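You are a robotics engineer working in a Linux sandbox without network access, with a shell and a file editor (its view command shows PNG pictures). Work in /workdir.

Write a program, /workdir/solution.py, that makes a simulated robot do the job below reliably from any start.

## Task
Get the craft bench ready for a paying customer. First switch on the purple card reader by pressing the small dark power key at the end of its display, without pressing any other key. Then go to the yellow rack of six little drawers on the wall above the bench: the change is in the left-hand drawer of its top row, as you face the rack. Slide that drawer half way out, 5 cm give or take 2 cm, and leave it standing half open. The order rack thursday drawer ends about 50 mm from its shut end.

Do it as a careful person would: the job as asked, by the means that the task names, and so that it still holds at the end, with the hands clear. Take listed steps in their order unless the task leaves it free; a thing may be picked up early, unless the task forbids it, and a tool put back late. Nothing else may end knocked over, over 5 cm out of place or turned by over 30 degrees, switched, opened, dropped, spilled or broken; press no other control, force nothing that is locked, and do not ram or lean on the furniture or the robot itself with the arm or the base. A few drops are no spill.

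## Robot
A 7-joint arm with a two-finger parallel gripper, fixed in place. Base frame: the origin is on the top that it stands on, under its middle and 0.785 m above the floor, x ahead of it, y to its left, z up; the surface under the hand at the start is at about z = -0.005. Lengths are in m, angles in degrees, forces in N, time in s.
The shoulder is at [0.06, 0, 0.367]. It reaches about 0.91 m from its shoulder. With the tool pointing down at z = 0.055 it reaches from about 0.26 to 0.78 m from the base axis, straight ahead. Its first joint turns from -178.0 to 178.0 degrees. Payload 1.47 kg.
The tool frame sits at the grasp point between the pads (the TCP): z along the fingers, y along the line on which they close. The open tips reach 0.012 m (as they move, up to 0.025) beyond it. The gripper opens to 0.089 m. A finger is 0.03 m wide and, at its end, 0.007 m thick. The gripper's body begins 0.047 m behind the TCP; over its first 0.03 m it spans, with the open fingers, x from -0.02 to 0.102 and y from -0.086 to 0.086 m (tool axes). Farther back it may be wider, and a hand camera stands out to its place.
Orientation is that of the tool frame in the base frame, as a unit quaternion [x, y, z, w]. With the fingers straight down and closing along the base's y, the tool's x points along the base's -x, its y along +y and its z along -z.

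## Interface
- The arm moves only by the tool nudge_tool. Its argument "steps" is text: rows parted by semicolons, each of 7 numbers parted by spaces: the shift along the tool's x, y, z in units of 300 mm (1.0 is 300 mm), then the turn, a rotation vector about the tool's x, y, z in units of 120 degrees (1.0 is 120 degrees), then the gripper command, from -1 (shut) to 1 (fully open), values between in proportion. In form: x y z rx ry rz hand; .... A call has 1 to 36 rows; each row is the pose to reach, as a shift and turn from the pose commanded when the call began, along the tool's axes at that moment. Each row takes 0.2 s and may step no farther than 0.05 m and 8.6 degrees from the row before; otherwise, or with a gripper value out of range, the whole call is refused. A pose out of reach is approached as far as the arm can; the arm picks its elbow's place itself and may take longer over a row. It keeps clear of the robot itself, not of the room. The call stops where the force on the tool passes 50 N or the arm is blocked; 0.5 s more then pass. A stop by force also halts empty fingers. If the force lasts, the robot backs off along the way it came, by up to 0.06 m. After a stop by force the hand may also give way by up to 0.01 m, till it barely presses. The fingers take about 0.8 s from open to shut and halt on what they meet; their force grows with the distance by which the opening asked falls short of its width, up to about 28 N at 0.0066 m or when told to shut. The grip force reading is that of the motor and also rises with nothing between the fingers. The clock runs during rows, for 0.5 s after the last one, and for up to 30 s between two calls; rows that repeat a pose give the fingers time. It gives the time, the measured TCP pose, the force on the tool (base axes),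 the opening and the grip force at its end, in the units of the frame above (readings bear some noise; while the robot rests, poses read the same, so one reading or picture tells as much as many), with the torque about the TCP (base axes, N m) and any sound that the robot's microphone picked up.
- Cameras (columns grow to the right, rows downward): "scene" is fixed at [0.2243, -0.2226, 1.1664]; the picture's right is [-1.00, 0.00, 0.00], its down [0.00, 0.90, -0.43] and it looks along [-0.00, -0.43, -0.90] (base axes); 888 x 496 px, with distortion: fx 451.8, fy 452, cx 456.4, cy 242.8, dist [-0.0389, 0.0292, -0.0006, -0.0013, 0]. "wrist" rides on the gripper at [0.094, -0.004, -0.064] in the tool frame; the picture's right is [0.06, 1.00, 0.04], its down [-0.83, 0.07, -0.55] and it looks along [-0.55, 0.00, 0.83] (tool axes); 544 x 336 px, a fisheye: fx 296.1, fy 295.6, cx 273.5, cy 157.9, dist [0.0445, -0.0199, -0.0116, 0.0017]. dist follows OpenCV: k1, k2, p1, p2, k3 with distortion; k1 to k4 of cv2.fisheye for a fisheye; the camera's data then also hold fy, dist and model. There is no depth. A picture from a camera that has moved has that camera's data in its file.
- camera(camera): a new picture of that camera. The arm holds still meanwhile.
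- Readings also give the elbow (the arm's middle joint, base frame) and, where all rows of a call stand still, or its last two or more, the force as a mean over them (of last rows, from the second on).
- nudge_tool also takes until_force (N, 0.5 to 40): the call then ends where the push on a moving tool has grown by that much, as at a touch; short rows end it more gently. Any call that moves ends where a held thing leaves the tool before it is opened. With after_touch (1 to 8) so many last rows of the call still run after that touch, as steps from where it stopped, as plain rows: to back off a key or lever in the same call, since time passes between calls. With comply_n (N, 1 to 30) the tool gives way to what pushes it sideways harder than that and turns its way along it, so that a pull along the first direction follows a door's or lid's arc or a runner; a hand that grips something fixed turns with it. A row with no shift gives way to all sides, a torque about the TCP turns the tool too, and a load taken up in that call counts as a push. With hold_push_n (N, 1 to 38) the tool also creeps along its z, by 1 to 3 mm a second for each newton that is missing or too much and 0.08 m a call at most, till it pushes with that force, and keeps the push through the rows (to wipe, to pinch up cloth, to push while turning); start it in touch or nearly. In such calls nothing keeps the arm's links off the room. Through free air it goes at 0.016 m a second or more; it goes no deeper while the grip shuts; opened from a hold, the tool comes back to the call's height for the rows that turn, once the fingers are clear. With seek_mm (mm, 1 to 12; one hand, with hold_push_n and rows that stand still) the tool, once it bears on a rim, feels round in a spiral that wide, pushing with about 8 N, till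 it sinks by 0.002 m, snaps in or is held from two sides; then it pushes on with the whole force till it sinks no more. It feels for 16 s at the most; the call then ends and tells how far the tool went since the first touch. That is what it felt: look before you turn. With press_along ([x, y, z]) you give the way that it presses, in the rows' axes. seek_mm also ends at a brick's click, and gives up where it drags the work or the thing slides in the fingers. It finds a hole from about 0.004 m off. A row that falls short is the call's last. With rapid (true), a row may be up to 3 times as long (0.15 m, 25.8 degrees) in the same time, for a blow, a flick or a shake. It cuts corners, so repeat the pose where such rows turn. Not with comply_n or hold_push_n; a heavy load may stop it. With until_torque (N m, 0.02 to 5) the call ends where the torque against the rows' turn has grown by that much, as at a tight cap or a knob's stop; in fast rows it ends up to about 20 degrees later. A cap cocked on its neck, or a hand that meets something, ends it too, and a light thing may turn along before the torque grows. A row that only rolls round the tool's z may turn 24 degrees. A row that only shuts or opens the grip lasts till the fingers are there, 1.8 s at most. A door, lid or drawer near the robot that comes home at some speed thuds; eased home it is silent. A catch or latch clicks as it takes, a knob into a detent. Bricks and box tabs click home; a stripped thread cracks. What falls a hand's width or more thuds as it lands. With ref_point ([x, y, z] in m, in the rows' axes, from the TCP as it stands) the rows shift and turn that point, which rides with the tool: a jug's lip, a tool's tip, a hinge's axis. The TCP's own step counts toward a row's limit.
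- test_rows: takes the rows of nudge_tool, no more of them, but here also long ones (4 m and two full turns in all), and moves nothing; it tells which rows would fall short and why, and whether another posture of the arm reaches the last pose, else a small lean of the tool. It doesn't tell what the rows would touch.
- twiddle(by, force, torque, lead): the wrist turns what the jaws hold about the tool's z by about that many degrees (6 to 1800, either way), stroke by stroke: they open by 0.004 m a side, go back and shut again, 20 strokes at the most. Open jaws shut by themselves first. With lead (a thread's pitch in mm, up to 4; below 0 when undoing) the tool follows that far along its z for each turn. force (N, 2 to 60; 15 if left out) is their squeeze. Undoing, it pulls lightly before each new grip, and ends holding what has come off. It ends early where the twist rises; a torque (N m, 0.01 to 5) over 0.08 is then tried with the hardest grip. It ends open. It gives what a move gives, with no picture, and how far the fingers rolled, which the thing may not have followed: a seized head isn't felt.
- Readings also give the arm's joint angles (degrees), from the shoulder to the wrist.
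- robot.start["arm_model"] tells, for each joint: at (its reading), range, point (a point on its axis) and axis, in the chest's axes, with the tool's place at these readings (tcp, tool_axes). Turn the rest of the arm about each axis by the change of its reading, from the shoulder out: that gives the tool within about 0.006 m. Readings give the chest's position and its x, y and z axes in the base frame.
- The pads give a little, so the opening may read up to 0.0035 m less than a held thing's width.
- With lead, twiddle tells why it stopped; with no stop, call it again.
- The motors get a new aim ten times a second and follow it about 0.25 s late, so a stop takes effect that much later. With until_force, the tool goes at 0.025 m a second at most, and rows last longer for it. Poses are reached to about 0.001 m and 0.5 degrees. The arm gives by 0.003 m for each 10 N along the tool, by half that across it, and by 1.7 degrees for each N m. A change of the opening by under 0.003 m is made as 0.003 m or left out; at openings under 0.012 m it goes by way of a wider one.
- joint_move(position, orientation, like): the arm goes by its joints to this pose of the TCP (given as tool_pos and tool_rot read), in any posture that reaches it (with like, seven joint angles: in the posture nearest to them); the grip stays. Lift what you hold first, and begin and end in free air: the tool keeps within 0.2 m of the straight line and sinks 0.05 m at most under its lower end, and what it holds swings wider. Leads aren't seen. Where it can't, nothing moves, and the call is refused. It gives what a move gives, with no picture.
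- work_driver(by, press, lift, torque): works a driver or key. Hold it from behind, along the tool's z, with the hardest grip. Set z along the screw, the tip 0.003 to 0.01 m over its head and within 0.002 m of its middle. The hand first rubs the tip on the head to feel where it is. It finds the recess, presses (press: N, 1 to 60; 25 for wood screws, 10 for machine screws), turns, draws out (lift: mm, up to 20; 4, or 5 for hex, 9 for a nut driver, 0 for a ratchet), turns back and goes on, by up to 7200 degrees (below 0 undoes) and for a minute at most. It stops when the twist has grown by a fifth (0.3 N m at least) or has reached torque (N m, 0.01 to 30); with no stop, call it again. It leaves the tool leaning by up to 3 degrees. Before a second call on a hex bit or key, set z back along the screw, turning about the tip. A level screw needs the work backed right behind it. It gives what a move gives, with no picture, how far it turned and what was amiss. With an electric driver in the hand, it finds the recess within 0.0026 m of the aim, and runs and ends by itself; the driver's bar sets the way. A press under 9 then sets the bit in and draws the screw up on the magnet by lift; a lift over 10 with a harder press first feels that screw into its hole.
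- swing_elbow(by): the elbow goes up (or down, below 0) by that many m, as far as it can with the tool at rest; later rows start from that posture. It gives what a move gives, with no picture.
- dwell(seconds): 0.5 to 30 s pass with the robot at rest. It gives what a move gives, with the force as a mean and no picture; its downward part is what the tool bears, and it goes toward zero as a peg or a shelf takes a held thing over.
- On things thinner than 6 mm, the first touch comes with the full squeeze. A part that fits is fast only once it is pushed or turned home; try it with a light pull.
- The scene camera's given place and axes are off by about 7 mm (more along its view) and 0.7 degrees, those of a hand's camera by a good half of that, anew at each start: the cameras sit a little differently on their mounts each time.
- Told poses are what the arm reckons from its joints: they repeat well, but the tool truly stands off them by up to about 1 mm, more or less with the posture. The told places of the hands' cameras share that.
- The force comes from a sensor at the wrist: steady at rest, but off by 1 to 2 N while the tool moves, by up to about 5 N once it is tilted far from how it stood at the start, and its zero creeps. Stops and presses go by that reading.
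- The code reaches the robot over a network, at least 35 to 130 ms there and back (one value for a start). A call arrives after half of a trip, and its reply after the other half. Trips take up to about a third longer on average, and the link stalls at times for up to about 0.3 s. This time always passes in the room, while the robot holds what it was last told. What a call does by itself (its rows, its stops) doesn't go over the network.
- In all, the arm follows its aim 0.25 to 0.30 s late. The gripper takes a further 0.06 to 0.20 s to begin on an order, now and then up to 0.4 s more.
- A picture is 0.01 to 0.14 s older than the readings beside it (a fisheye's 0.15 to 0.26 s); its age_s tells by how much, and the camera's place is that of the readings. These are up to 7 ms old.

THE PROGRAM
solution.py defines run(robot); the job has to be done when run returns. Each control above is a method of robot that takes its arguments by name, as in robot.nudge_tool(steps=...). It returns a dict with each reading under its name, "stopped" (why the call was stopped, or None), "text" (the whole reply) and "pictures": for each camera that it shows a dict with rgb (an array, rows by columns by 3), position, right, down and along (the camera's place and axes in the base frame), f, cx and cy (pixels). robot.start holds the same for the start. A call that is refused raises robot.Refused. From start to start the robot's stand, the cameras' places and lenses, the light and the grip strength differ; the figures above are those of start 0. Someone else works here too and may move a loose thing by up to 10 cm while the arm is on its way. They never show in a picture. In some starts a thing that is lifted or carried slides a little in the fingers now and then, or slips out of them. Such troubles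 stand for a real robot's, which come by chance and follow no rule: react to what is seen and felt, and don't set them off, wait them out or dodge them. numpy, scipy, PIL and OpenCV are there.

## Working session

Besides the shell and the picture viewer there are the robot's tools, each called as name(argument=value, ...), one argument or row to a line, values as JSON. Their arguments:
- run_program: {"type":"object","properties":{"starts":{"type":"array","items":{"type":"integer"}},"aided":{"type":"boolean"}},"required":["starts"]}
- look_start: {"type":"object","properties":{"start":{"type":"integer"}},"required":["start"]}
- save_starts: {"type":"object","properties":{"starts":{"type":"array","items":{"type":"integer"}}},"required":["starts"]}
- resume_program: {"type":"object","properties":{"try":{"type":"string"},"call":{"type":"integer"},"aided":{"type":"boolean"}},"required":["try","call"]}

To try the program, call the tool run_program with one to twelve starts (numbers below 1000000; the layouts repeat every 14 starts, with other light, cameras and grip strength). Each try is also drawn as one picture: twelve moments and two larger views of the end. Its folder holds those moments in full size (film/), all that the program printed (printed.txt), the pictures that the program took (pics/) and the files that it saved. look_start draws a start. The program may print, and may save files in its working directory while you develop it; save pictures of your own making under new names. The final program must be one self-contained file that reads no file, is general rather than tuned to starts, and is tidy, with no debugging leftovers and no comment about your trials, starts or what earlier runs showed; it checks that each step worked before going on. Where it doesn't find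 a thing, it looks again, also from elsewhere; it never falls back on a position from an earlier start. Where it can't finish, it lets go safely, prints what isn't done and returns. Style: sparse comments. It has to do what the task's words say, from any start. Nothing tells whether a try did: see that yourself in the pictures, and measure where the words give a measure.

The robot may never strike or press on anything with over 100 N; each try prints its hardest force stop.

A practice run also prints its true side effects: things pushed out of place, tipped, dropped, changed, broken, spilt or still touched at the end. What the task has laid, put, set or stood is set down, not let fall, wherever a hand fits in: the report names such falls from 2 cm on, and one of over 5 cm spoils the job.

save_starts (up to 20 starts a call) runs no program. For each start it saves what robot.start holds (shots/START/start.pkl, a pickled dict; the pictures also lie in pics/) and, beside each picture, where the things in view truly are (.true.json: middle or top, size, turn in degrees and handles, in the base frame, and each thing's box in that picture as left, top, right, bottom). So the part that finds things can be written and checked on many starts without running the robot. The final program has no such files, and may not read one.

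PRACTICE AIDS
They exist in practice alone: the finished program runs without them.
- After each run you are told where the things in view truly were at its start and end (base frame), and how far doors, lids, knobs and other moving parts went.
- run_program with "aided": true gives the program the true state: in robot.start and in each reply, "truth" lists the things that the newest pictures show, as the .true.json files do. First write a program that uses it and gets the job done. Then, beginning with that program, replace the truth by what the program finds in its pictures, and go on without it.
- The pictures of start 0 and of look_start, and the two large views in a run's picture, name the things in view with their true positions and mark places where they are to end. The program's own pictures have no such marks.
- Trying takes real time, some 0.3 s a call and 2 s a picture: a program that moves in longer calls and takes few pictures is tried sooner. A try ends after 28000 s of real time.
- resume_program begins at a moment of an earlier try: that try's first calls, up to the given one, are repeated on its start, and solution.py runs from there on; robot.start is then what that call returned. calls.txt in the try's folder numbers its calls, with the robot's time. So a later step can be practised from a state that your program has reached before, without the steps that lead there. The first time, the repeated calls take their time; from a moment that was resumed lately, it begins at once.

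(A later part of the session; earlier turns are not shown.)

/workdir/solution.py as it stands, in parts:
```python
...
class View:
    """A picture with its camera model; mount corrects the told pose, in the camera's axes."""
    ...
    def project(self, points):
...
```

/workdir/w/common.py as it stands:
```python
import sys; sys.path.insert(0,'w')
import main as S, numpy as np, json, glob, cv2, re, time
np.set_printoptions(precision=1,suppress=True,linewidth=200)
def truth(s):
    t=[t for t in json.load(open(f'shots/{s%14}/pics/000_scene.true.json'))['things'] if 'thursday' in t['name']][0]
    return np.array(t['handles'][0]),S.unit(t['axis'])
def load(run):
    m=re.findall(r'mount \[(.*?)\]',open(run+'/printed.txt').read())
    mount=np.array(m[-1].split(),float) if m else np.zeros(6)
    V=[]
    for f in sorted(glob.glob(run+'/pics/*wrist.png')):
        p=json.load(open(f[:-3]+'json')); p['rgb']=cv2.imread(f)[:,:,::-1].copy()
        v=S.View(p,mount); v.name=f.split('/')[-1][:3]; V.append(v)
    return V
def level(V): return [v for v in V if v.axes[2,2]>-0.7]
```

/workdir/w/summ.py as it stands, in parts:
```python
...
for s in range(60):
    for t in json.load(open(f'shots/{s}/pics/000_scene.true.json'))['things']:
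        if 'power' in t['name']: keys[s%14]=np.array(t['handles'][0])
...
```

run_program(
  starts=[1000,1001,1002,1003,1004,1005,1006,1007,1008,1009,1010,1012],
)

```text
start 1000: the program ran to its end; ended at 71 s after 38 calls; force stops 0; side effects: none; picture: runs/017_start1000/film.png
truly, at the start (base frame, m): order rack thursday drawer middle [0.469, -0.801, 0.442], slid to 0.0 (shut 0.0, open 0.101)
truly, at the end (base frame, m): order rack thursday drawer middle [0.439, -0.764, 0.442], slid to 0.0479 (shut 0.0, open 0.101); coin middle [0.444, -0.741, 0.43], turned -52.0 degrees; coin middle [0.435, -0.787, 0.43], turned -52.0 degrees; order rack monday drawer middle [0.469, -0.801, 0.38], slid to 0.0 (shut 0.0, open 0.101); order rack friday drawer middle [0.391, -0.863, 0.442], slid to 0.0 (shut 0.0, open 0.101); order rack tuesday drawer middle [0.391, -0.863, 0.38], slid to 0.0 (shut 0.0, open 0.101); order rack saturday drawer middle [0.312, -0.926, 0.442], slid to 0.0 (shut 0.0, open 0.101); order rack wednesday drawer middle [0.312, -0.926, 0.38], slid to 0.0 (shut 0.0, open 0.101); gift box lid middle [0.181, -0.578, 0.097], turned 76.0 degrees; wrapped gift box middle [0.062, -0.733, 0.118], turned -10.0 degrees
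truly, parts that move: order rack thursday drawer slides from 0 (shut) to 101 (open) mm: 0 at the start, 0 to 47.9 on the way, 47.9 at the end; card reader ok key slides from 0 (shut) to 2 (open) mm: -0 at the start, -0 to -0 on the way, -0 at the end; card reader zero key slides from 0 (shut) to 2 (open) mm: -0 at the start, -0 to -0 on the way, -0 at the end; card reader nine key slides from 0 (shut) to 2 (open) mm: -0 at the start, -0 to -0 on the way, -0 at the end; card reader eight key slides from 0 (shut) to 2 (open) mm: -0 at the start, -0 to -0 on the way, -0 at the end; card reader cancel key slides from 0 (shut) to 2 (open) mm: -0 at the start, -0 to -0 on the way, -0 at the end; card reader seven key slides from 0 (shut) to 2 (open) mm: -0 at the start, -0 to -0 on the way, -0 at the end; card reader six key slides from 0 (shut) to 2 (open) mm: -0 at the start, -0 to -0 on the way, -0 at the end
Done: the card reader is on and the drawer stands 49 mm out.

start 1001: the program ran to its end; ended at 71 s after 38 calls; force stops 0; side effects: none; picture: runs/017_start1001/film.png
truly, at the start (base frame, m): order rack thursday drawer middle [0.621, -0.717, 0.447], slid to 0.0 (shut 0.0, open 0.101)
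truly, at the end (base frame, m): order rack thursday drawer middle [0.585, -0.683, 0.447], slid to 0.0499 (shut 0.0, open 0.101); coin middle [0.586, -0.659, 0.436], turned -43.0 degrees; order rack monday drawer middle [0.621, -0.717, 0.385], slid to 0.0 (shut 0.0, open 0.101); order rack friday drawer middle [0.553, -0.79, 0.447], slid to 0.0 (shut 0.0, open 0.101); order rack tuesday drawer middle [0.553, -0.79, 0.385], slid to 0.0 (shut 0.0, open 0.101); order rack saturday drawer middle [0.485, -0.863, 0.447], slid to 0.0 (shut 0.0, open 0.101); order rack wednesday drawer middle [0.485, -0.863, 0.385], slid to 0.0 (shut 0.0, open 0.101); gift box lid middle [0.293, -0.542, 0.102], turned 80.0 degrees; gift box middle [0.293, -0.542, 0.053], turned 80.0 degrees; gift box lid middle [0.477, -0.671, 0.032], turned 143.0 degrees
truly, parts that move: order rack thursday drawer slides from 0 (shut) to 101 (open) mm: 0 at the start, 0 to 49.9 on the way, 49.9 at the end; card reader cancel key slides from 0 (shut) to 2 (open) mm: -0 at the start, -0 to -0 on the way, -0 at the end; card reader zero key slides from 0 (shut) to 2 (open) mm: -0 at the start, -0 to -0 on the way, -0 at the end; card reader seven key slides from 0 (shut) to 2 (open) mm: -0 at the start, -0 to -0 on the way, -0 at the end; card reader eight key slides from 0 (shut) to 2 (open) mm: -0 at the start, -0 to -0 on the way, -0 at the end; card reader ok key slides from 0 (shut) to 2 (open) mm: -0 at the start, -0 to -0 on the way, -0 at the end; card reader four key slides from 0 (shut) to 2 (open) mm: -0 at the start, -0 to -0 on the way, -0 at the end; card reader nine key slides from 0 (shut) to 2 (open) mm: -0 at the start, -0 to -0 on the way, -0 at the end
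Done: the card reader is on and the drawer stands 50 mm out.

start 1002: the program ran to its end; ended at 73 s after 41 calls; force stops 0; side effects: none; picture: runs/017_start1002/film.png
truly, at the start (base frame, m): order rack thursday drawer middle [0.58, -0.685, 0.447], slid to 0.0 (shut 0.0, open 0.101)
truly, at the end (base frame, m): order rack thursday drawer middle [0.544, -0.652, 0.447], slid to 0.0487 (shut 0.0, open 0.101); coin middle [0.545, -0.629, 0.436], turned -43.0 degrees; order rack monday drawer middle [0.58, -0.685, 0.385], slid to 0.0 (shut 0.0, open 0.101); order rack friday drawer middle [0.512, -0.759, 0.447], slid to 0.0 (shut 0.0, open 0.101); order rack tuesday drawer middle [0.512, -0.759, 0.385], slid to 0.0 (shut 0.0, open 0.101); order rack saturday drawer middle [0.445, -0.832, 0.447], slid to 0.0 (shut 0.0, open 0.101); order rack wednesday drawer middle [0.445, -0.832, 0.385], slid to 0.0 (shut 0.0, open 0.101); gift box lid middle [0.205, -0.529, 0.103], turned 136.0 degrees
truly, parts that move: order rack thursday drawer slides from 0 (shut) to 101 (open) mm: 0 at the start, 0 to 48.7 on the way, 48.7 at the end; card reader seven key slides from 0 (shut) to 2 (open) mm: -0 at the start, -0 to -0 on the way, -0 at the end; card reader four key slides from 0 (shut) to 2 (open) mm: -0 at the start, -0 to -0 on the way, -0 at the end; card reader cancel key slides from 0 (shut) to 2 (open) mm: -0 at the start, -0 to -0 on the way, -0 at the end; card reader one key slides from 0 (shut) to 2 (open) mm: -0 at the start, -0 to -0 on the way, -0 at the end; card reader eight key slides from 0 (shut) to 2 (open) mm: -0 at the start, -0 to -0 on the way, -0 at the end; card reader five key slides from 0 (shut) to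 2 (open) mm: -0 at the start, -0 to -0 on the way, -0 at the end; card reader zero key slides from 0 (shut) to 2 (open) mm: -0 at the start, -0 to -0 on the way, -0 at the end
Done: the card reader is on and the drawer stands 49 mm out.

start 1003: the program ran to its end; ended at 72 s after 38 calls; force stops 0; side effects: none; picture: runs/017_start1003/film.png
truly, at the start (base frame, m): card reader power key middle [0.424, -0.379, 0.013], slid to -0.0 (shut 0.0, open 0.002); order rack thursday drawer middle [0.634, -0.638, 0.44], slid to 0.0 (shut 0.0, open 0.101)
truly, at the end (base frame, m): card reader power key middle [0.424, -0.379, 0.013], slid to -0.0 (shut 0.0, open 0.002); order rack thursday drawer middle [0.595, -0.607, 0.44], slid to 0.0494 (shut 0.0, open 0.101); coin middle [0.595, -0.584, 0.428], turned -39.0 degrees; coin middle [0.596, -0.63, 0.428], turned -39.0 degrees; order rack monday drawer middle [0.634, -0.638, 0.378], slid to 0.0 (shut 0.0, open 0.101); order rack friday drawer middle [0.571, -0.716, 0.44], slid to 0.0 (shut 0.0, open 0.101); order rack tuesday drawer middle [0.571, -0.716, 0.378], slid to 0.0 (shut 0.0, open 0.101); order rack saturday drawer middle [0.509, -0.794, 0.44], slid to 0.0 (shut 0.0, open 0.101); order rack wednesday drawer middle [0.509, -0.794, 0.378], slid to 0.0 (shut 0.0, open 0.101); gift box lid middle [0.296, -0.48, 0.095], turned 117.0 degrees; gift box middle [0.296, -0.48, 0.046], turned 117.0 degrees
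truly, parts that move: card reader power key slides from 0 (shut) to 2 (open) mm: -0 at the start, -0 to -0 on the way, -0 at the end; order rack thursday drawer slides from 0 (shut) to 101 (open) mm: 0 at the start, 0 to 49.4 on the way, 49.4 at the end; card reader eight key slides from 0 (shut) to 2 (open) mm: -0 at the start, -0 to -0 on the way, -0 at the end; card reader zero key slides from 0 (shut) to 2 (open) mm: -0 at the start, -0 to -0 on the way, -0 at the end; card reader seven key slides from 0 (shut) to 2 (open) mm: -0 at the start, -0 to -0 on the way, -0 at the end; card reader cancel key slides from 0 (shut) to 2 (open) mm: -0 at the start, -0 to -0 on the way, -0 at the end; card reader nine key slides from 0 (shut) to 2 (open) mm: -0 at the start, -0 to -0 on the way, -0 at the end; card reader ok key slides from 0 (shut) to 2 (open) mm: -0 at the start, -0 to -0 on the way, -0 at the end
Done: the card reader is on and the drawer stands 50 mm out.

start 1004: the program ran to its end; ended at 73 s after 38 calls; force stops 0; side effects: none; picture: runs/017_start1004/film.png
truly, at the start (base frame, m): order rack thursday drawer middle [0.624, -0.74, 0.44], slid to 0.0 (shut 0.0, open 0.101)
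truly, at the end (base frame, m): order rack thursday drawer middle [0.589, -0.707, 0.44], slid to 0.0488 (shut 0.0, open 0.101); coin middle [0.591, -0.683, 0.428], turned -44.0 degrees; coin middle [0.588, -0.73, 0.428], turned -44.0 degrees; order rack monday drawer middle [0.624, -0.74, 0.378], slid to 0.0 (shut 0.0, open 0.101); order rack friday drawer middle [0.555, -0.813, 0.44], slid to 0.0 (shut 0.0, open 0.101); order rack tuesday drawer middle [0.555, -0.813, 0.378], slid to 0.0 (shut 0.0, open 0.101); order rack saturday drawer middle [0.486, -0.885, 0.44], slid to 0.0 (shut 0.0, open 0.101); order rack wednesday drawer middle [0.486, -0.885, 0.378], slid to 0.0 (shut 0.0, open 0.101); gift box lid middle [0.285, -0.537, 0.095], turned 82.0 degrees; gift box lid middle [0.458, -0.677, 0.025], turned 165.0 degrees
truly, parts that move: order rack thursday drawer slides from 0 (shut) to 101 (open) mm: 0 at the start, 0 to 48.8 on the way, 48.8 at the end; card reader ok key slides from 0 (shut) to 2 (open) mm: -0 at the start, -0 to -0 on the way, -0 at the end; card reader nine key slides from 0 (shut) to 2 (open) mm: -0 at the start, -0 to -0 on the way, -0 at the end; card reader zero key slides from 0 (shut) to 2 (open) mm: -0 at the start, -0 to -0 on the way, -0 at the end; card reader eight key slides from 0 (shut) to 2 (open) mm: -0 at the start, -0 to -0 on the way, -0 at the end; card reader six key slides from 0 (shut) to 2 (open) mm: -0 at the start, -0 to -0 on the way, -0 at the end; card reader cancel key slides from 0 (shut) to 2 (open) mm: -0 at the start, -0 to -0 on the way, -0 at the end; card reader five key slides from 0 (shut) to 2 (open) mm: -0 at the start, -0 to -0 on the way, -0 at the end
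Done: the card reader is on and the drawer stands 48 mm out.

start 1005: the program ran to its end; ended at 86 s after 45 calls; force stops 0; side effects: none; picture: runs/017_start1005/film.png
truly, at the start (base frame, m): card reader power key middle [0.411, -0.434, 0.017], slid to -0.0 (shut 0.0, open 0.002); order rack thursday drawer middle [0.575, -0.695, 0.444], slid to 0.0 (shut 0.0, open 0.101)
truly, at the end (base frame, m): card reader power key middle [0.411, -0.434, 0.017], slid to -0.0 (shut 0.0, open 0.002); order rack thursday drawer middle [0.539, -0.662, 0.444], slid to 0.0494 (shut 0.0, open 0.101); coin middle [0.54, -0.639, 0.432], turned -43.0 degrees; coin middle [0.537, -0.685, 0.432], turned -43.0 degrees; order rack monday drawer middle [0.575, -0.695, 0.382], slid to 0.0 (shut 0.0, open 0.101); order rack friday drawer middle [0.507, -0.769, 0.444], slid to 0.0 (shut 0.0, open 0.101); order rack tuesday drawer middle [0.507, -0.769, 0.382], slid to 0.0 (shut 0.0, open 0.101); order rack saturday drawer middle [0.439, -0.842, 0.444], slid to 0.0 (shut 0.0, open 0.101); order rack wednesday drawer middle [0.439, -0.842, 0.382], slid to 0.0 (shut 0.0, open 0.101); gift box lid middle [0.213, -0.538, 0.099], turned 134.0 degrees; gift box lid middle [0.395, -0.653, 0.029], turned 80.0 degrees
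truly, parts that move: card reader power key slides from 0 (shut) to 2 (open) mm: -0 at the start, -0 to -0 on the way, -0 at the end; order rack thursday drawer slides from 0 (shut) to 101 (open) mm: 0 at the start, 0 to 49.4 on the way, 49.4 at the end; card reader four key slides from 0 (shut) to 2 (open) mm: -0 at the start, -0 to -0 on the way, -0 at the end; card reader seven key slides from 0 (shut) to 2 (open) mm: -0 at the start, -0 to -0 on the way, -0 at the end; card reader one key slides from 0 (shut) to 2 (open) mm: -0 at the start, -0 to -0 on the way, -0 at the end; card reader cancel key slides from 0 (shut) to 2 (open) mm: -0 at the start, -0 to -0 on the way, -0 at the end; card reader five key slides from 0 (shut) to 2 (open) mm: -0 at the start, -0 to -0 on the way, -0 at the end; card reader eight key slides from 0 (shut) to 2 (open) mm: -0 at the start, -0 to -0 on the way, -0 at the end
Done: the card reader is on and the drawer stands 51 mm out.

start 1006: the program ran to its end; ended at 74 s after 38 calls; force stops 0; side effects: none; picture: runs/017_start1006/film.png
truly, at the start (base frame, m): card reader power key middle [0.468, -0.37, 0.014], slid to -0.0 (shut 0.0, open 0.002); order rack thursday drawer middle [0.642, -0.626, 0.44], slid to 0.0 (shut 0.0, open 0.101)
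truly, at the end (base frame, m): card reader power key middle [0.468, -0.37, 0.014], slid to -0.0 (shut 0.0, open 0.002); order rack thursday drawer middle [0.604, -0.596, 0.44], slid to 0.0482 (shut 0.0, open 0.101); coin middle [0.603, -0.573, 0.429], turned -38.0 degrees; order rack monday drawer middle [0.642, -0.626, 0.378], slid to 0.0 (shut 0.0, open 0.101); order rack friday drawer middle [0.58, -0.705, 0.44], slid to 0.0 (shut 0.0, open 0.101); order rack tuesday drawer middle [0.58, -0.705, 0.378], slid to 0.0 (shut 0.0, open 0.101); order rack saturday drawer middle [0.519, -0.783, 0.44], slid to 0.0 (shut 0.0, open 0.101); order rack wednesday drawer middle [0.519, -0.783, 0.378], slid to 0.0 (shut 0.0, open 0.101); gift box lid middle [0.266, -0.506, 0.096], turned 164.0 degrees
truly, parts that move: card reader power key slides from 0 (shut) to 2 (open) mm: -0 at the start, -0 to -0 on the way, -0 at the end; order rack thursday drawer slides from 0 (shut) to 101 (open) mm: 0 at the start, 0 to 48.2 on the way, 48.2 at the end; card reader four key slides from 0 (shut) to 2 (open) mm: -0 at the start, -0 to -0 on the way, -0 at the end; card reader one key slides from 0 (shut) to 2 (open) mm: -0 at the start, -0 to -0 on the way, -0 at the end; card reader seven key slides from 0 (shut) to 2 (open) mm: -0 at the start, -0 to -0 on the way, -0 at the end; card reader cancel key slides from 0 (shut) to 2 (open) mm: -0 at the start, -0 to -0 on the way, -0 at the end; card reader five key slides from 0 (shut) to 2 (open) mm: -0 at the start, -0 to -0 on the way, -0 at the end; card reader two key slides from 0 (shut) to 2 (open) mm: -0 at the start, -0 to -0 on the way, -0 at the end
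Done: the card reader is on and the drawer stands 49 mm out.

start 1007: the program ran to its end; ended at 70 s after 38 calls; force stops 0; side effects: none; picture: runs/017_start1007/film.png
truly, at the start (base frame, m): card reader power key middle [0.428, -0.451, 0.016], slid to -0.0 (shut 0.0, open 0.002); order rack thursday drawer middle [0.65, -0.726, 0.443], slid to 0.0 (shut 0.0, open 0.101)
truly, at the end (base frame, m): card reader power key middle [0.429, -0.451, 0.016], slid to -0.0 (shut 0.0, open 0.002); order rack thursday drawer middle [0.614, -0.693, 0.443], slid to 0.0487 (shut 0.0, open 0.101); coin middle [0.616, -0.67, 0.431], turned -43.0 degrees; coin middle [0.613, -0.716, 0.431], turned -43.0 degrees; order rack monday drawer middle [0.65, -0.726, 0.381], slid to 0.0 (shut 0.0, open 0.101); order rack friday drawer middle [0.581, -0.799, 0.443], slid to 0.0 (shut 0.0, open 0.101); order rack tuesday drawer middle [0.581, -0.799, 0.381], slid to 0.0 (shut 0.0, open 0.101); order rack saturday drawer middle [0.513, -0.872, 0.443], slid to 0.0 (shut 0.0, open 0.101); order rack wednesday drawer middle [0.513, -0.872, 0.381], slid to 0.0 (shut 0.0, open 0.101); gift box lid middle [0.346, -0.58, 0.098], turned 109.0 degrees; gift box middle [0.346, -0.58, 0.049], turned 109.0 degrees
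truly, parts that move: card reader power key slides from 0 (shut) to 2 (open) mm: -0 at the start, -0 to -0 on the way, -0 at the end; order rack thursday drawer slides from 0 (shut) to 101 (open) mm: 0 at the start, 0 to 48.7 on the way, 48.7 at the end; card reader ok key slides from 0 (shut) to 2 (open) mm: -0 at the start, -0 to -0 on the way, -0 at the end; card reader zero key slides from 0 (shut) to 2 (open) mm: -0 at the start, -0 to -0 on the way, -0 at the end; card reader nine key slides from 0 (shut) to 2 (open) mm: -0 at the start, -0 to -0 on the way, -0 at the end; card reader eight key slides from 0 (shut) to 2 (open) mm: -0 at the start, -0 to -0 on the way, -0 at the end; card reader cancel key slides from 0 (shut) to 2 (open) mm: -0 at the start, -0 to -0 on the way, -0 at the end; card reader six key slides from 0 (shut) to 2 (open) mm: -0 at the start, -0 to -0 on the way, -0 at the end
Done: the card reader is on and the drawer stands 48 mm out.

start 1008: the program ran to its end; ended at 70 s after 38 calls; force stops 0; side effects: none; picture: runs/017_start1008/film.png
truly, at the start (base frame, m): order rack thursday drawer middle [0.537, -0.786, 0.443], slid to 0.0 (shut 0.0, open 0.101); fabric paint pot middle [-0.349, -0.61, 0.688], turned 123.0 degrees; fabric paint pot cap middle [-0.347, -0.613, 0.569], turned 111.0 degrees; fabric paint pot cap middle [-0.349, -0.61, 0.709], turned 123.0 degrees; fabric paint pot middle [-0.386, -0.573, 0.688], turned 143.0 degrees; fabric paint pot middle [-0.347, -0.613, 0.548], turned 111.0 degrees; fabric paint pot middle [-0.314, -0.655, 0.688], turned 123.0 degrees; fabric paint pot cap middle [-0.314, -0.655, 0.709], turned 123.0 degrees
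truly, at the end (base frame, m): order rack thursday drawer middle [0.505, -0.75, 0.443], slid to 0.0481 (shut 0.0, open 0.101); coin middle [0.509, -0.727, 0.432], turned -48.0 degrees; order rack monday drawer middle [0.537, -0.786, 0.381], slid to 0.0 (shut 0.0, open 0.101); order rack friday drawer middle [0.463, -0.852, 0.443], slid to 0.0 (shut 0.0, open 0.101); order rack tuesday drawer middle [0.463, -0.852, 0.381], slid to 0.0 (shut 0.0, open 0.101); order rack saturday drawer middle [0.389, -0.919, 0.443], slid to 0.0 (shut 0.0, open 0.101); order rack wednesday drawer middle [0.389, -0.919, 0.381], slid to 0.0 (shut 0.0, open 0.101); gift box lid middle [0.212, -0.561, 0.099], turned 115.0 degrees
truly, parts that move: order rack thursday drawer slides from 0 (shut) to 101 (open) mm: 0 at the start, 0 to 48.1 on the way, 48.1 at the end; card reader ok key slides from 0 (shut) to 2 (open) mm: -0 at the start, -0 to -0 on the way, -0 at the end; card reader nine key slides from 0 (shut) to 2 (open) mm: -0 at the start, -0 to -0 on the way, -0 at the end; card reader zero key slides from 0 (shut) to 2 (open) mm: -0 at the start, -0 to -0 on the way, -0 at the end; card reader six key slides from 0 (shut) to 2 (open) mm: -0 at the start, -0 to -0 on the way, -0 at the end; card reader eight key slides from 0 (shut) to 2 (open) mm: -0 at the start, -0 to -0 on the way, -0 at the end; card reader cancel key slides from 0 (shut) to 2 (open) mm: -0 at the start, -0 to -0 on the way, -0 at the end; card reader five key slides from 0 (shut) to 2 (open) mm: -0 at the start, -0 to -0 on the way, -0 at the end
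Done: the card reader is on and the drawer stands 49 mm out.

start 1009: the program ran to its end; ended at 74 s after 38 calls; force stops 0; side effects: none; picture: runs/017_start1009/film.png
truly, at the start (base frame, m): card reader power key middle [0.382, -0.465, 0.021], slid to -0.0 (shut 0.0, open 0.002); order rack thursday drawer middle [0.572, -0.738, 0.448], slid to 0.0 (shut 0.0, open 0.101)
truly, at the end (base frame, m): card reader power key middle [0.383, -0.466, 0.021], slid to -0.0 (shut 0.0, open 0.002); order rack thursday drawer middle [0.536, -0.705, 0.448], slid to 0.0489 (shut 0.0, open 0.101); coin middle [0.538, -0.681, 0.436], turned -44.0 degrees; order rack monday drawer middle [0.572, -0.738, 0.386], slid to 0.0 (shut 0.0, open 0.101); order rack friday drawer middle [0.503, -0.811, 0.448], slid to 0.0 (shut 0.0, open 0.101); order rack tuesday drawer middle [0.503, -0.811, 0.386], slid to 0.0 (shut 0.0, open 0.101); order rack saturday drawer middle [0.434, -0.883, 0.448], slid to 0.0 (shut 0.0, open 0.101); order rack wednesday drawer middle [0.434, -0.883, 0.386], slid to 0.0 (shut 0.0, open 0.101); gift box lid middle [0.209, -0.554, 0.103], turned 143.0 degrees
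truly, parts that move: card reader power key slides from 0 (shut) to 2 (open) mm: -0 at the start, -0 to -0 on the way, -0 at the end; order rack thursday drawer slides from 0 (shut) to 101 (open) mm: 0 at the start, 0 to 48.9 on the way, 48.9 at the end; card reader cancel key slides from 0 (shut) to 2 (open) mm: -0 at the start, -0 to -0 on the way, -0 at the end; card reader seven key slides from 0 (shut) to 2 (open) mm: -0 at the start, -0 to -0 on the way, -0 at the end; card reader four key slides from 0 (shut) to 2 (open) mm: -0 at the start, -0 to -0 on the way, -0 at the end; card reader zero key slides from 0 (shut) to 2 (open) mm: -0 at the start, -0 to -0 on the way, -0 at the end; card reader eight key slides from 0 (shut) to 2 (open) mm: -0 at the start, -0 to -0 on the way, -0 at the end; card reader five key slides from 0 (shut) to 2 (open) mm: -0 at the start, -0 to -0 on the way, -0 at the end
Done: the card reader is on and the drawer stands 50 mm out.

start 1010: the program ran to its end; ended at 74 s after 38 calls; force stops 0; side effects: none; picture: runs/017_start1010/film.png
truly, at the start (base frame, m): card reader power key middle [0.361, -0.489, 0.019], slid to -0.0 (shut 0.0, open 0.002); order rack thursday drawer middle [0.552, -0.764, 0.445], slid to 0.0 (shut 0.0, open 0.101)
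truly, at the end (base frame, m): card reader power key middle [0.361, -0.49, 0.019], slid to -0.0 (shut 0.0, open 0.002); order rack thursday drawer middle [0.519, -0.729, 0.445], slid to 0.0486 (shut 0.0, open 0.101); coin middle [0.522, -0.706, 0.434], turned -46.0 degrees; order rack monday drawer middle [0.552, -0.764, 0.383], slid to 0.0 (shut 0.0, open 0.101); order rack friday drawer middle [0.48, -0.833, 0.445], slid to 0.0 (shut 0.0, open 0.101); order rack tuesday drawer middle [0.48, -0.833, 0.383], slid to 0.0 (shut 0.0, open 0.101); order rack saturday drawer middle [0.408, -0.902, 0.445], slid to 0.0 (shut 0.0, open 0.101); order rack wednesday drawer middle [0.408, -0.902, 0.383], slid to 0.0 (shut 0.0, open 0.101); gift box lid middle [0.194, -0.54, 0.101], turned 112.0 degrees; wrapped gift box middle [0.137, -0.743, 0.122], turned -23.0 degrees; gift box lid middle [0.423, -0.721, 0.031], turned 134.0 degrees
truly, parts that move: card reader power key slides from 0 (shut) to 2 (open) mm: -0 at the start, -0 to -0 on the way, -0 at the end; order rack thursday drawer slides from 0 (shut) to 101 (open) mm: 0 at the start, 0 to 48.6 on the way, 48.6 at the end; card reader zero key slides from 0 (shut) to 2 (open) mm: -0 at the start, -0 to -0 on the way, -0 at the end; card reader ok key slides from 0 (shut) to 2 (open) mm: -0 at the start, -0 to -0 on the way, -0 at the end; card reader cancel key slides from 0 (shut) to 2 (open) mm: -0 at the start, -0 to -0 on the way, -0 at the end; card reader eight key slides from 0 (shut) to 2 (open) mm: -0 at the start, -0 to -0 on the way, -0 at the end; card reader nine key slides from 0 (shut) to 2 (open) mm: -0 at the start, -0 to -0 on the way, -0 at the end; card reader seven key slides from 0 (shut) to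 2 (open) mm: -0 at the start, -0 to -0 on the way, -0 at the end
Done: the card reader is on and the drawer stands 50 mm out.

start 1012: the program ran to its end; ended at 74 s after 38 calls; force stops 0; side effects: none; picture: runs/017_start1012/film.png
truly, at the start (base frame, m): order rack thursday drawer middle [0.574, -0.689, 0.442], slid to 0.0 (shut 0.0, open 0.101)
truly, at the end (base frame, m): order rack thursday drawer middle [0.539, -0.655, 0.442], slid to 0.0484 (shut 0.0, open 0.101); coin middle [0.541, -0.632, 0.431], turned -44.0 degrees; coin middle [0.538, -0.679, 0.431], turned -44.0 degrees; order rack monday drawer middle [0.574, -0.689, 0.38], slid to 0.0 (shut 0.0, open 0.101); order rack friday drawer middle [0.505, -0.761, 0.442], slid to 0.0 (shut 0.0, open 0.101); order rack tuesday drawer middle [0.505, -0.761, 0.38], slid to 0.0 (shut 0.0, open 0.101); order rack saturday drawer middle [0.436, -0.833, 0.442], slid to 0.0 (shut 0.0, open 0.101); order rack wednesday drawer middle [0.436, -0.833, 0.38], slid to 0.0 (shut 0.0, open 0.101); gift box lid middle [0.211, -0.517, 0.097], turned 116.0 degrees
truly, parts that move: order rack thursday drawer slides from 0 (shut) to 101 (open) mm: 0 at the start, 0 to 48.4 on the way, 48.4 at the end; card reader zero key slides from 0 (shut) to 2 (open) mm: -0 at the start, -0 to -0 on the way, -0 at the end; card reader cancel key slides from 0 (shut) to 2 (open) mm: -0 at the start, -0 to -0 on the way, -0 at the end; card reader eight key slides from 0 (shut) to 2 (open) mm: -0 at the start, -0 to -0 on the way, -0 at the end; card reader seven key slides from 0 (shut) to 2 (open) mm: -0 at the start, -0 to -0 on the way, -0 at the end; card reader ok key slides from 0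 (shut) to 2 (open) mm: -0 at the start, -0 to -0 on the way, -0 at the end; card reader nine key slides from 0 (shut) to 2 (open) mm: -0 at the start, -0 to -0 on the way, -0 at the end; card reader five key slides from 0 (shut) to 2 (open) mm: -0 at the start, -0 to -0 on the way, -0 at the end
Done: the card reader is on and the drawer stands 49 mm out.
```

```bash
cd /workdir && cmp solution.py runs/017_start1000/solution.py && cat > w/ends.py <<'EOF'
from common import *
keys={}
for s in range(60):
    for t in json.load(open(f'shots/{s}/pics/000_scene.true.json'))['things']:
        if 'power' in t['name']: keys[s%14]=np.array(t['handles'][0])
ims=[]
for run in sys.argv[1:]:
    s=int(run.split('start')[1])
    im=cv2.imread(sorted(glob.glob(run+'/film/*.png'))[-1])
    p=json.load(open(run+'/pics/000_scene.json')); p['rgb']=cv2.imread(run+'/pics/000_scene.png')
    k=im.shape[1]/p['rgb'].shape[1]
    u,v=S.View(p).project(keys[s%14])*k
    c=cv2.resize(cv2.getRectSubPix(im,(int(230*k),int(230*k)),(float(u-20*k),float(v+40*k))),(400,400),interpolation=cv2.INTER_CUBIC)
    cv2.putText(c,str(s),(5,22),0,0.7,(0,0,255),2); ims.append(c)
print(im.shape)
while len(ims)%4: ims.append(ims[0]*0)
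cv2.imwrite('w/ends.png',np.vstack([np.hstack(ims[i:i+4]) for i in range(0,len(ims),4)]))
EOF
python w/ends.py runs/017_start*; for s in 1000 1002 1005; do echo $s $(awk '{printf "%s:%s%s ", $1,$2,substr($4,1,1)}' runs/017_start$s/calls.txt); done
```

```text
(400, 640, 3)
1000 1:0.1c 2:8.1n 3:10.1n 4:10.2c 5:12.2n 6:12.3c 7:15.0n 8:15.1c 9:17.7n 10:17.8c 11:19.4n 12:19.5c 13:21.9n 14:21.9c 15:29.3n 16:31.0n 17:31.0c 18:34.6n 19:38.2n 20:38.3c 21:43.6n 22:43.6c 23:45.2n 24:45.3c 25:46.9n 26:46.9c 27:51.1n 28:55.3n 29:57.3n 30:61.5n 31:63.6n 32:65.4n 33:67.6n 34:67.6c 35:69.2n 36:69.3c 37:70.9n 38:71.0c
1002 1:0.1c 2:5.3n 3:6.2n 4:7.0n 5:11.2j 6:13.0n 7:13.1c 8:15.1n 9:15.2c 10:17.8n 11:17.9c 12:20.3n 13:20.4c 14:22.9n 15:23.0c 16:25.6n 17:25.7c 18:33.1n 19:34.7n 20:34.8c 21:37.4n 22:40.8n 23:40.9c 24:46.3n 25:46.4c 26:48.0n 27:48.1c 28:49.7n 29:49.7c 30:53.9n 31:58.1n 32:60.1n 33:64.3n 34:66.3n 35:67.9n 36:69.9n 37:70.0c 38:71.6n 39:71.7c 40:73.3n 41:73.4c
1005 1:0.1c 2:8.8n 3:11.2n 4:11.3c 5:13.7n 6:13.9c 7:16.9n 8:17.0c 9:19.5n 10:19.6c 11:22.6n 12:22.7c 13:25.2n 14:25.4c 15:27.9n 16:29.4n 17:29.5c 18:32.0n 19:32.1c 20:39.3n 21:41.0n 22:41.1c 23:43.7n 24:47.4n 25:47.5c 26:53.0n 27:53.2c 28:54.9n 29:55.1c 30:56.8n 31:56.9c 32:61.1n 33:65.5n 34:66.7n 35:67.9n 36:70.2n 37:74.5n 38:77.4n 39:79.3n 40:81.4n 41:81.8c 42:83.5n 43:83.6c 44:85.3n 45:85.4c
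```

View /workdir/w/ends.png

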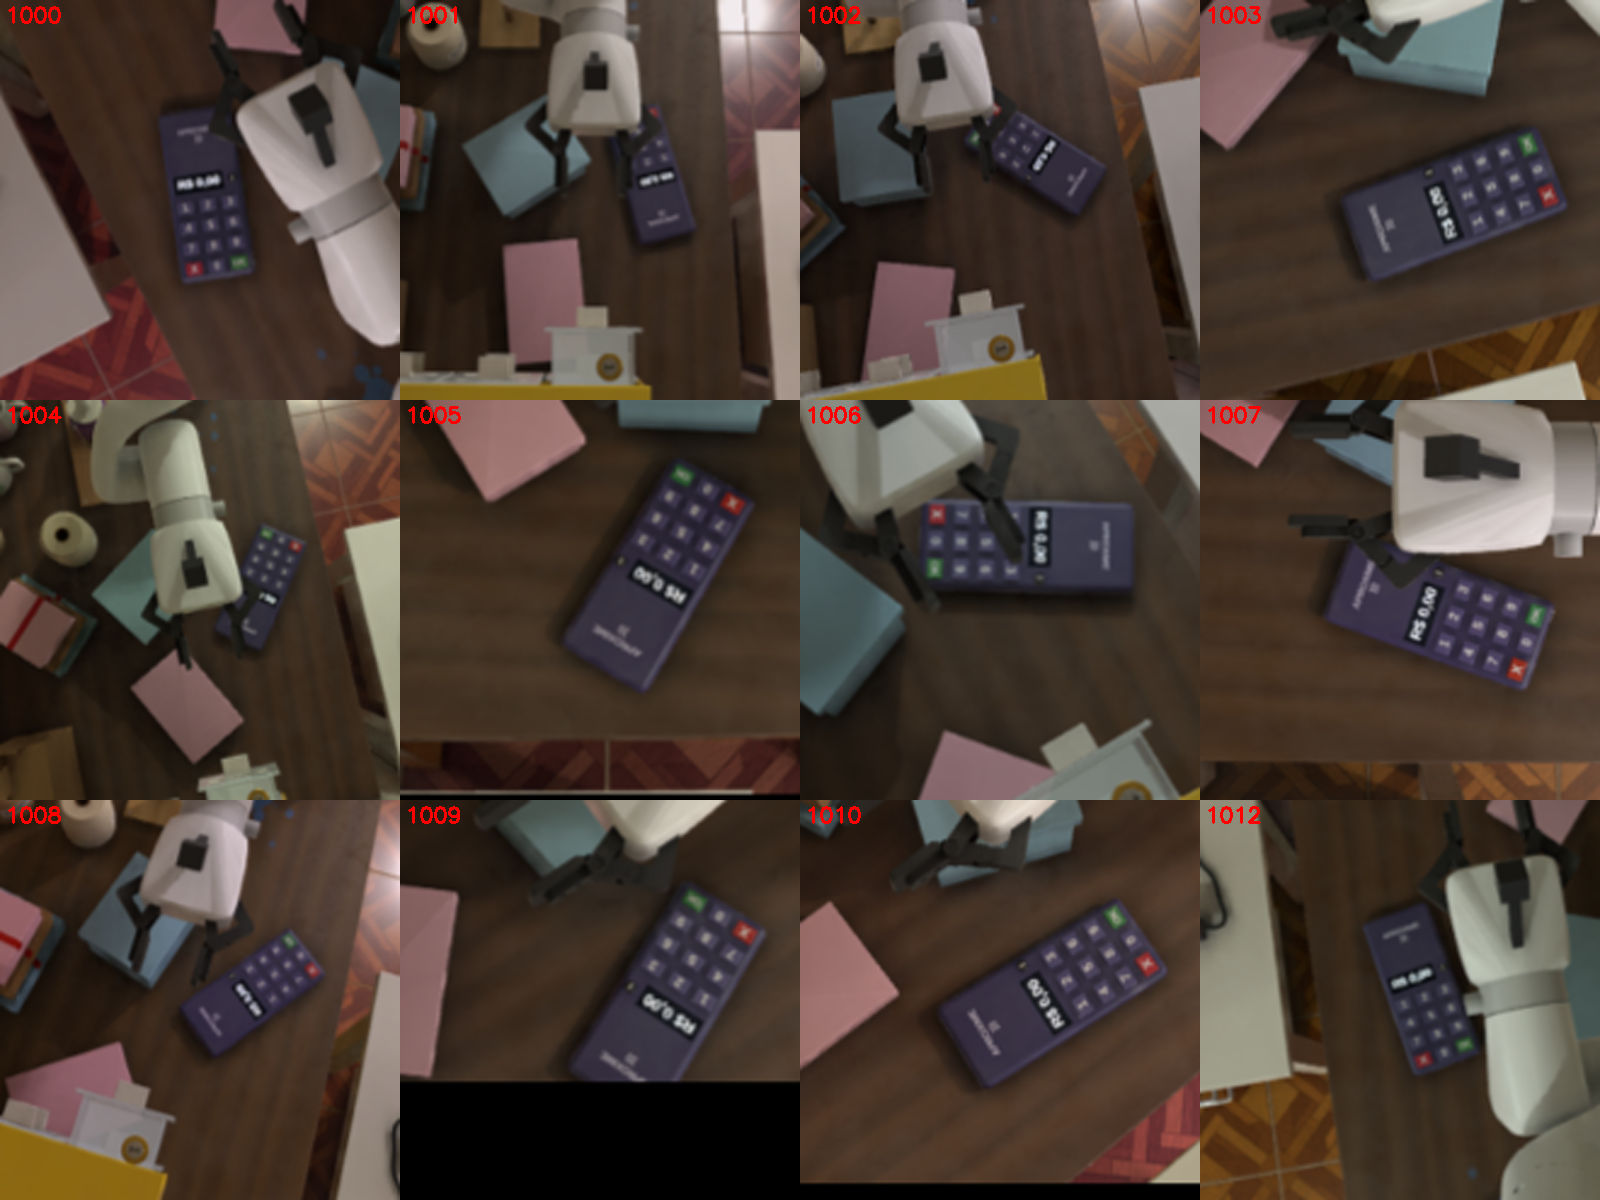

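```bash
cd /workdir && cat > solution.py <<'EOF'
def run(robot):
    print(robot.start["text"][:900], robot.start["stopped"])
EOF
```

```text
(no output)
```

resume_program(
  try="017_start1002",
  call=2,
)

```text
start 1002: the program ran to its end; ended at 5 s after 0 calls; force stops 0; side effects: none; picture: runs/018_start1002/film.png
truly, at the start (base frame, m): order rack thursday drawer middle [0.58, -0.685, 0.447], slid to 0.0 (shut 0.0, open 0.101)
truly, at the end (base frame, m): order rack thursday drawer middle [0.58, -0.685, 0.447], slid to 0.0 (shut 0.0, open 0.101)
truly, parts that move: order rack thursday drawer slides from 0 (shut) to 101 (open) mm: 0 at the start, 0 to 0 on the way, 0 at the end
t: 5.3
tool_pos: [0.3237, -0.1592, 0.4976]
tool_rot: [-0.448, 0.894, 0.0, -0.001]
ft_force: [-0.1, 0.3, 0.2]
ft_torque: [-0.04, -0.02, 0.0]
width: 0.0
grip_force: 18.9
joint angles: [110.5, -90.8, -19.0, 104.5, -55.3, 156.8, -175.5]
elbow: [0.179, -0.2691, 0.4129]
out of reach, approached as far as the arm can: row 8 (row 8: the arm would meet the robot's body; short by 0.015 m and 5.0 degrees)
joints allow a turn about the tool's z of: [360.0, 0.0]
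chest position: [0.0, -0.0, 0.367]
chest axes: [[1.0, 0.0, 0.0], [0.0, 1.0, 0.0], [0.0, 0.0, 1.0]] None
```

resume_program(
  try="017_start1005",
  call=15,
)

```text
start 1005: the program ran to its end; ended at 28 s after 0 calls; force stops 0; side effects: none; picture: runs/019_start1005/film.png
truly, at the start (base frame, m): card reader power key middle [0.411, -0.434, 0.017], slid to -0.0 (shut 0.0, open 0.002); order rack thursday drawer middle [0.575, -0.695, 0.444], slid to 0.0 (shut 0.0, open 0.101)
truly, at the end (base frame, m): card reader power key middle [0.411, -0.434, 0.017], slid to -0.0 (shut 0.0, open 0.002); order rack thursday drawer middle [0.575, -0.695, 0.444], slid to 0.0 (shut 0.0, open 0.101); card reader three key middle [0.38, -0.435, 0.017], slid to -0.0 (shut 0.0, open 0.002); card reader two key middle [0.371, -0.406, 0.017], slid to -0.0 (shut 0.0, open 0.002); card reader six key middle [0.354, -0.442, 0.017], slid to -0.0 (shut 0.0, open 0.002); card reader middle [0.386, -0.401, 0.006], turned -74.0 degrees; card reader five key middle [0.345, -0.413, 0.017], slid to -0.0 (shut 0.0, open 0.002); card reader one key middle [0.363, -0.377, 0.017], slid to -0.0 (shut 0.0, open 0.002); card reader nine key middle [0.328, -0.45, 0.017], slid to -0.0 (shut 0.0, open 0.002); card reader four key middle [0.337, -0.385, 0.017], slid to -0.0 (shut 0.0, open 0.002); card reader eight key middle [0.319, -0.421, 0.017], slid to -0.0 (shut 0.0, open 0.002); card reader seven key middle [0.311, -0.392, 0.017], slid to -0.0 (shut 0.0, open 0.002); card reader ok key middle [0.302, -0.457, 0.017], slid to -0.0 (shut 0.0, open 0.002); card reader zero key middle [0.293, -0.429, 0.017], slid to -0.0 (shut 0.0, open 0.002); card reader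 cancel key middle [0.285, -0.4, 0.017], slid to -0.0 (shut 0.0, open 0.002); gift box lid middle [0.213, -0.538, 0.099], turned 134.0 degrees
truly, parts that move: card reader power key slides from 0 (shut) to 2 (open) mm: -0 at the start, -0 to -0 on the way, -0 at the end; order rack thursday drawer slides from 0 (shut) to 101 (open) mm: 0 at the start, 0 to 0 on the way, 0 at the end; card reader four key slides from 0 (shut) to 2 (open) mm: -0 at the start, -0 to -0 on the way, -0 at the end; card reader seven key slides from 0 (shut) to 2 (open) mm: -0 at the start, -0 to -0 on the way, -0 at the end; card reader one key slides from 0 (shut) to 2 (open) mm: -0 at the start, -0 to -0 on the way, -0 at the end; card reader cancel key slides from 0 (shut) to 2 (open) mm: -0 at the start, -0 to -0 on the way, -0 at the end; card reader five key slides from 0 (shut) to 2 (open) mm: -0 at the start, -0 to -0 on the way, -0 at the end; card reader eight key slides from 0 (shut) to 2 (open) mm: -0 at the start, -0 to -0 on the way, -0 at the end
t: 27.9
tool_pos: [0.4124, -0.4325, 0.1502]
tool_rot: [0.801, -0.599, 0.001, -0.003]
ft_force: [0.2, 0.3, 0.2]
ft_torque: [-0.04, 0.02, -0.01]
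width: 0.0
grip_force: 20.6
joint angles: [-36.0, 31.0, -16.5, 106.9, 12.7, 43.8, 14.1]
elbow: [0.208, -0.1259, 0.592]
joints allow a turn about the tool's z of: [190.0, -230.0]
chest position: [0.0001, 0.0, 0.3669]
chest axes: [[1.0, 0.0, 0.0], [0.0, 1.0, 0.0], [0.0, 0.0, 1.0]] None
```

resume_program(
  try="017_start1005",
  call=33,
)

```text
start 1005: the program ran to its end; ended at 66 s after 0 calls; force stops 0; side effects: order rack d4 is still touched; picture: runs/020_start1005/film.png
truly, at the start (base frame, m): card reader power key middle [0.411, -0.434, 0.017], slid to -0.0 (shut 0.0, open 0.002); order rack thursday drawer middle [0.575, -0.695, 0.444], slid to 0.0 (shut 0.0, open 0.101)
truly, at the end (base frame, m): card reader power key middle [0.411, -0.434, 0.017], slid to -0.0 (shut 0.0, open 0.002); order rack thursday drawer middle [0.575, -0.695, 0.444], slid to -0.0 (shut 0.0, open 0.101); order rack monday drawer middle [0.575, -0.695, 0.382], slid to 0.0 (shut 0.0, open 0.101); order rack friday drawer middle [0.507, -0.769, 0.444], slid to 0.0 (shut 0.0, open 0.101); tea light middle [0.518, -0.779, 0.439], turned -43.0 degrees; order rack tuesday drawer middle [0.507, -0.769, 0.382], slid to 0.0 (shut 0.0, open 0.101); tassel middle [0.538, -0.767, 0.378], turned -122.0 degrees; order rack saturday drawer middle [0.439, -0.842, 0.444], slid to 0.0 (shut 0.0, open 0.101); order rack wednesday drawer middle [0.439, -0.842, 0.382], slid to 0.0 (shut 0.0, open 0.101); gift box lid middle [0.395, -0.653, 0.029], turned 80.0 degrees; nail art rack tip drawer middle [0.86, -0.387, 0.362], slid to 0.0 (shut 0.0, open 0.101); gift box middle [0.395, -0.653, 0.015], turned 80.0 degrees
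truly, parts that move: card reader power key slides from 0 (shut) to 2 (open) mm: -0 at the start, -0 to -0 on the way, -0 at the end; order rack thursday drawer slides from 0 (shut) to 101 (open) mm: 0 at the start, 0 to 0 on the way, -0 at the end; card reader three key slides from 0 (shut) to 2 (open) mm: -0 at the start, -0 to -0 on the way, -0 at the end; card reader two key slides from 0 (shut) to 2 (open) mm: -0 at the start, -0 to -0 on the way, -0 at the end; card reader six key slides from 0 (shut) to 2 (open) mm: -0 at the start, -0 to -0 on the way, -0 at the end; card reader five key slides from 0 (shut) to 2 (open) mm: -0 at the start, -0 to -0 on the way, -0 at the end; card reader one key slides from 0 (shut) to 2 (open) mm: -0 at the start, -0 to -0 on the way, -0 at the end; card reader nine key slides from 0 (shut) to 2 (open) mm: -0 at the start, -0 to -0 on the way, -0 at the end
t: 65.5
tool_pos: [0.5177, -0.6427, 0.4399]
tool_rot: [0.655, -0.268, 0.654, 0.268]
ft_force: [-0.5, 4.0, 0.9]
ft_torque: [0.08, 0.11, -0.36]
width: 0.0548
grip_force: 0.0
joint angles: [-66.2, 45.4, 7.9, 86.7, -24.1, -42.6, 12.3]
elbow: [0.165, -0.2209, 0.536]
joints allow a turn about the tool's z of: [360.0, -340.0]
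chest position: [0.0001, 0.0, 0.3669]
chest axes: [[1.0, 0.0, 0.0], [0.0, 1.0, 0.0], [0.0, 0.0, 1.0]]
stopped in row 18: the force on the tool changed by as much as was asked; the commanded pose now lies on the row's line, as far along as the tool got stopped in row 18: the force on the tool changed by as much as was asked; the commanded pose now lies on the row's line, as far along as the tool got
```

resume_program(
  try="017_start1005",
  call=34,
)

```text
start 1005: the program ran to its end; ended at 67 s after 0 calls; force stops 0; side effects: order rack d4 is still touched; picture: runs/021_start1005/film.png
truly, at the start (base frame, m): card reader power key middle [0.411, -0.434, 0.017], slid to -0.0 (shut 0.0, open 0.002); order rack thursday drawer middle [0.575, -0.695, 0.444], slid to 0.0 (shut 0.0, open 0.101)
truly, at the end (base frame, m): card reader power key middle [0.411, -0.434, 0.017], slid to -0.0 (shut 0.0, open 0.002); order rack thursday drawer middle [0.575, -0.695, 0.444], slid to -0.0 (shut 0.0, open 0.101); order rack monday drawer middle [0.575, -0.695, 0.382], slid to 0.0 (shut 0.0, open 0.101); order rack friday drawer middle [0.507, -0.769, 0.444], slid to 0.0 (shut 0.0, open 0.101); tea light middle [0.518, -0.779, 0.439], turned -43.0 degrees; order rack tuesday drawer middle [0.507, -0.769, 0.382], slid to 0.0 (shut 0.0, open 0.101); tassel middle [0.538, -0.767, 0.378], turned -122.0 degrees; order rack saturday drawer middle [0.439, -0.842, 0.444], slid to 0.0 (shut 0.0, open 0.101); order rack wednesday drawer middle [0.439, -0.842, 0.382], slid to 0.0 (shut 0.0, open 0.101); gift box lid middle [0.395, -0.653, 0.029], turned 80.0 degrees; nail art rack tip drawer middle [0.86, -0.387, 0.362], slid to 0.0 (shut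 0.0, open 0.101); gift box middle [0.395, -0.653, 0.015], turned 80.0 degrees
truly, parts that move: card reader power key slides from 0 (shut) to 2 (open) mm: -0 at the start, -0 to -0 on the way, -0 at the end; order rack thursday drawer slides from 0 (shut) to 101 (open) mm: 0 at the start, 0 to 0 on the way, -0 at the end; order rack monday drawer slides from 0 (shut) to 101 (open) mm: 0 at the start, 0 to 0 on the way, 0 at the end; order rack friday drawer slides from 0 (shut) to 101 (open) mm: 0 at the start, 0 to 0 on the way, 0 at the end; order rack tuesday drawer slides from 0 (shut) to 101 (open) mm: 0 at the start, 0 to 0 on the way, 0 at the end; order rack saturday drawer slides from 0 (shut) to 101 (open) mm: 0 at the start, 0 to 0 on the way, 0 at the end; order rack wednesday drawer slides from 0 (shut) to 101 (open) mm: 0 at the start, 0 to 0 on the way, 0 at the end; nail art rack file drawer slides from 0 (shut) to 101 (open) mm: 0 at the start, 0 to 0 on the way, 0 at the end
t: 66.7
tool_pos: [0.5175, -0.6429, 0.4399]
tool_rot: [0.655, -0.268, 0.654, 0.268]
ft_force: [-0.3, 3.9, 0.8]
ft_torque: [0.07, 0.08, -0.39]
width: 0.0548
grip_force: 0.0
joint angles: [-66.2, 45.4, 7.8, 86.6, -24.1, -42.6, 12.3]
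elbow: [0.165, -0.2209, 0.536]
joints allow a turn about the tool's z of: [360.0, -340.0]
chest position: [0.0001, 0.0, 0.3669]
chest axes: [[1.0, 0.0, 0.0], [0.0, 1.0, 0.0], [0.0, 0.0, 1.0]]
stopped in row 2: the force on the tool changed by as much as was asked; the commanded pose now lies on the row's line, as far along as the tool got stopped in row 2: the force on the tool changed by as much as was asked; the commanded pose now lies on the row's line, as far along as the tool got
```

```bash
cd /workdir && cp w/main.py solution.py; python - <<'EOF'
import json,glob
for r in ('1002','1005'):
    for f in sorted(glob.glob(f'runs/017_start{r}/pics/*wrist.json'))[:9 if r=='1005' else 2]:
        p=json.load(open(f)); print(f[-24:],p['position'],[round(x,2) for x in p['along']])
EOF
```

```text
1002/pics/000_wrist.json [0.2207, -0.0554, 0.678] [0.52, 0.03, -0.85]
1002/pics/009_wrist.json [0.4428, -0.4536, 0.2907] [-0.37, 0.37, -0.85]
1005/pics/000_wrist.json [0.1057, -0.2559, 0.7179] [0.59, -0.05, -0.81]
1005/pics/005_wrist.json [0.416, -0.5386, 0.2828] [-0.31, 0.5, -0.81]
1005/pics/007_wrist.json [0.3569, -0.4295, 0.2598] [-0.11, 0.22, -0.97]
1005/pics/010_wrist.json [0.3517, -0.5041, 0.2207] [0.03, 0.58, -0.81]
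1005/pics/013_wrist.json [0.2999, -0.4795, 0.2199] [0.36, 0.46, -0.81]
1005/pics/015_wrist.json [0.3995, -0.4887, 0.2104] [-0.12, 0.57, -0.81]
1005/pics/018_wrist.json [0.4427, -0.5187, 0.1308] [-0.11, 0.58, -0.81]
1005/pics/021_wrist.json [0.4026, -0.491, 0.2111] [-0.12, 0.57, -0.81]
1005/pics/024_wrist.json [0.4438, -0.5188, 0.13] [-0.12, 0.57, -0.81]
```

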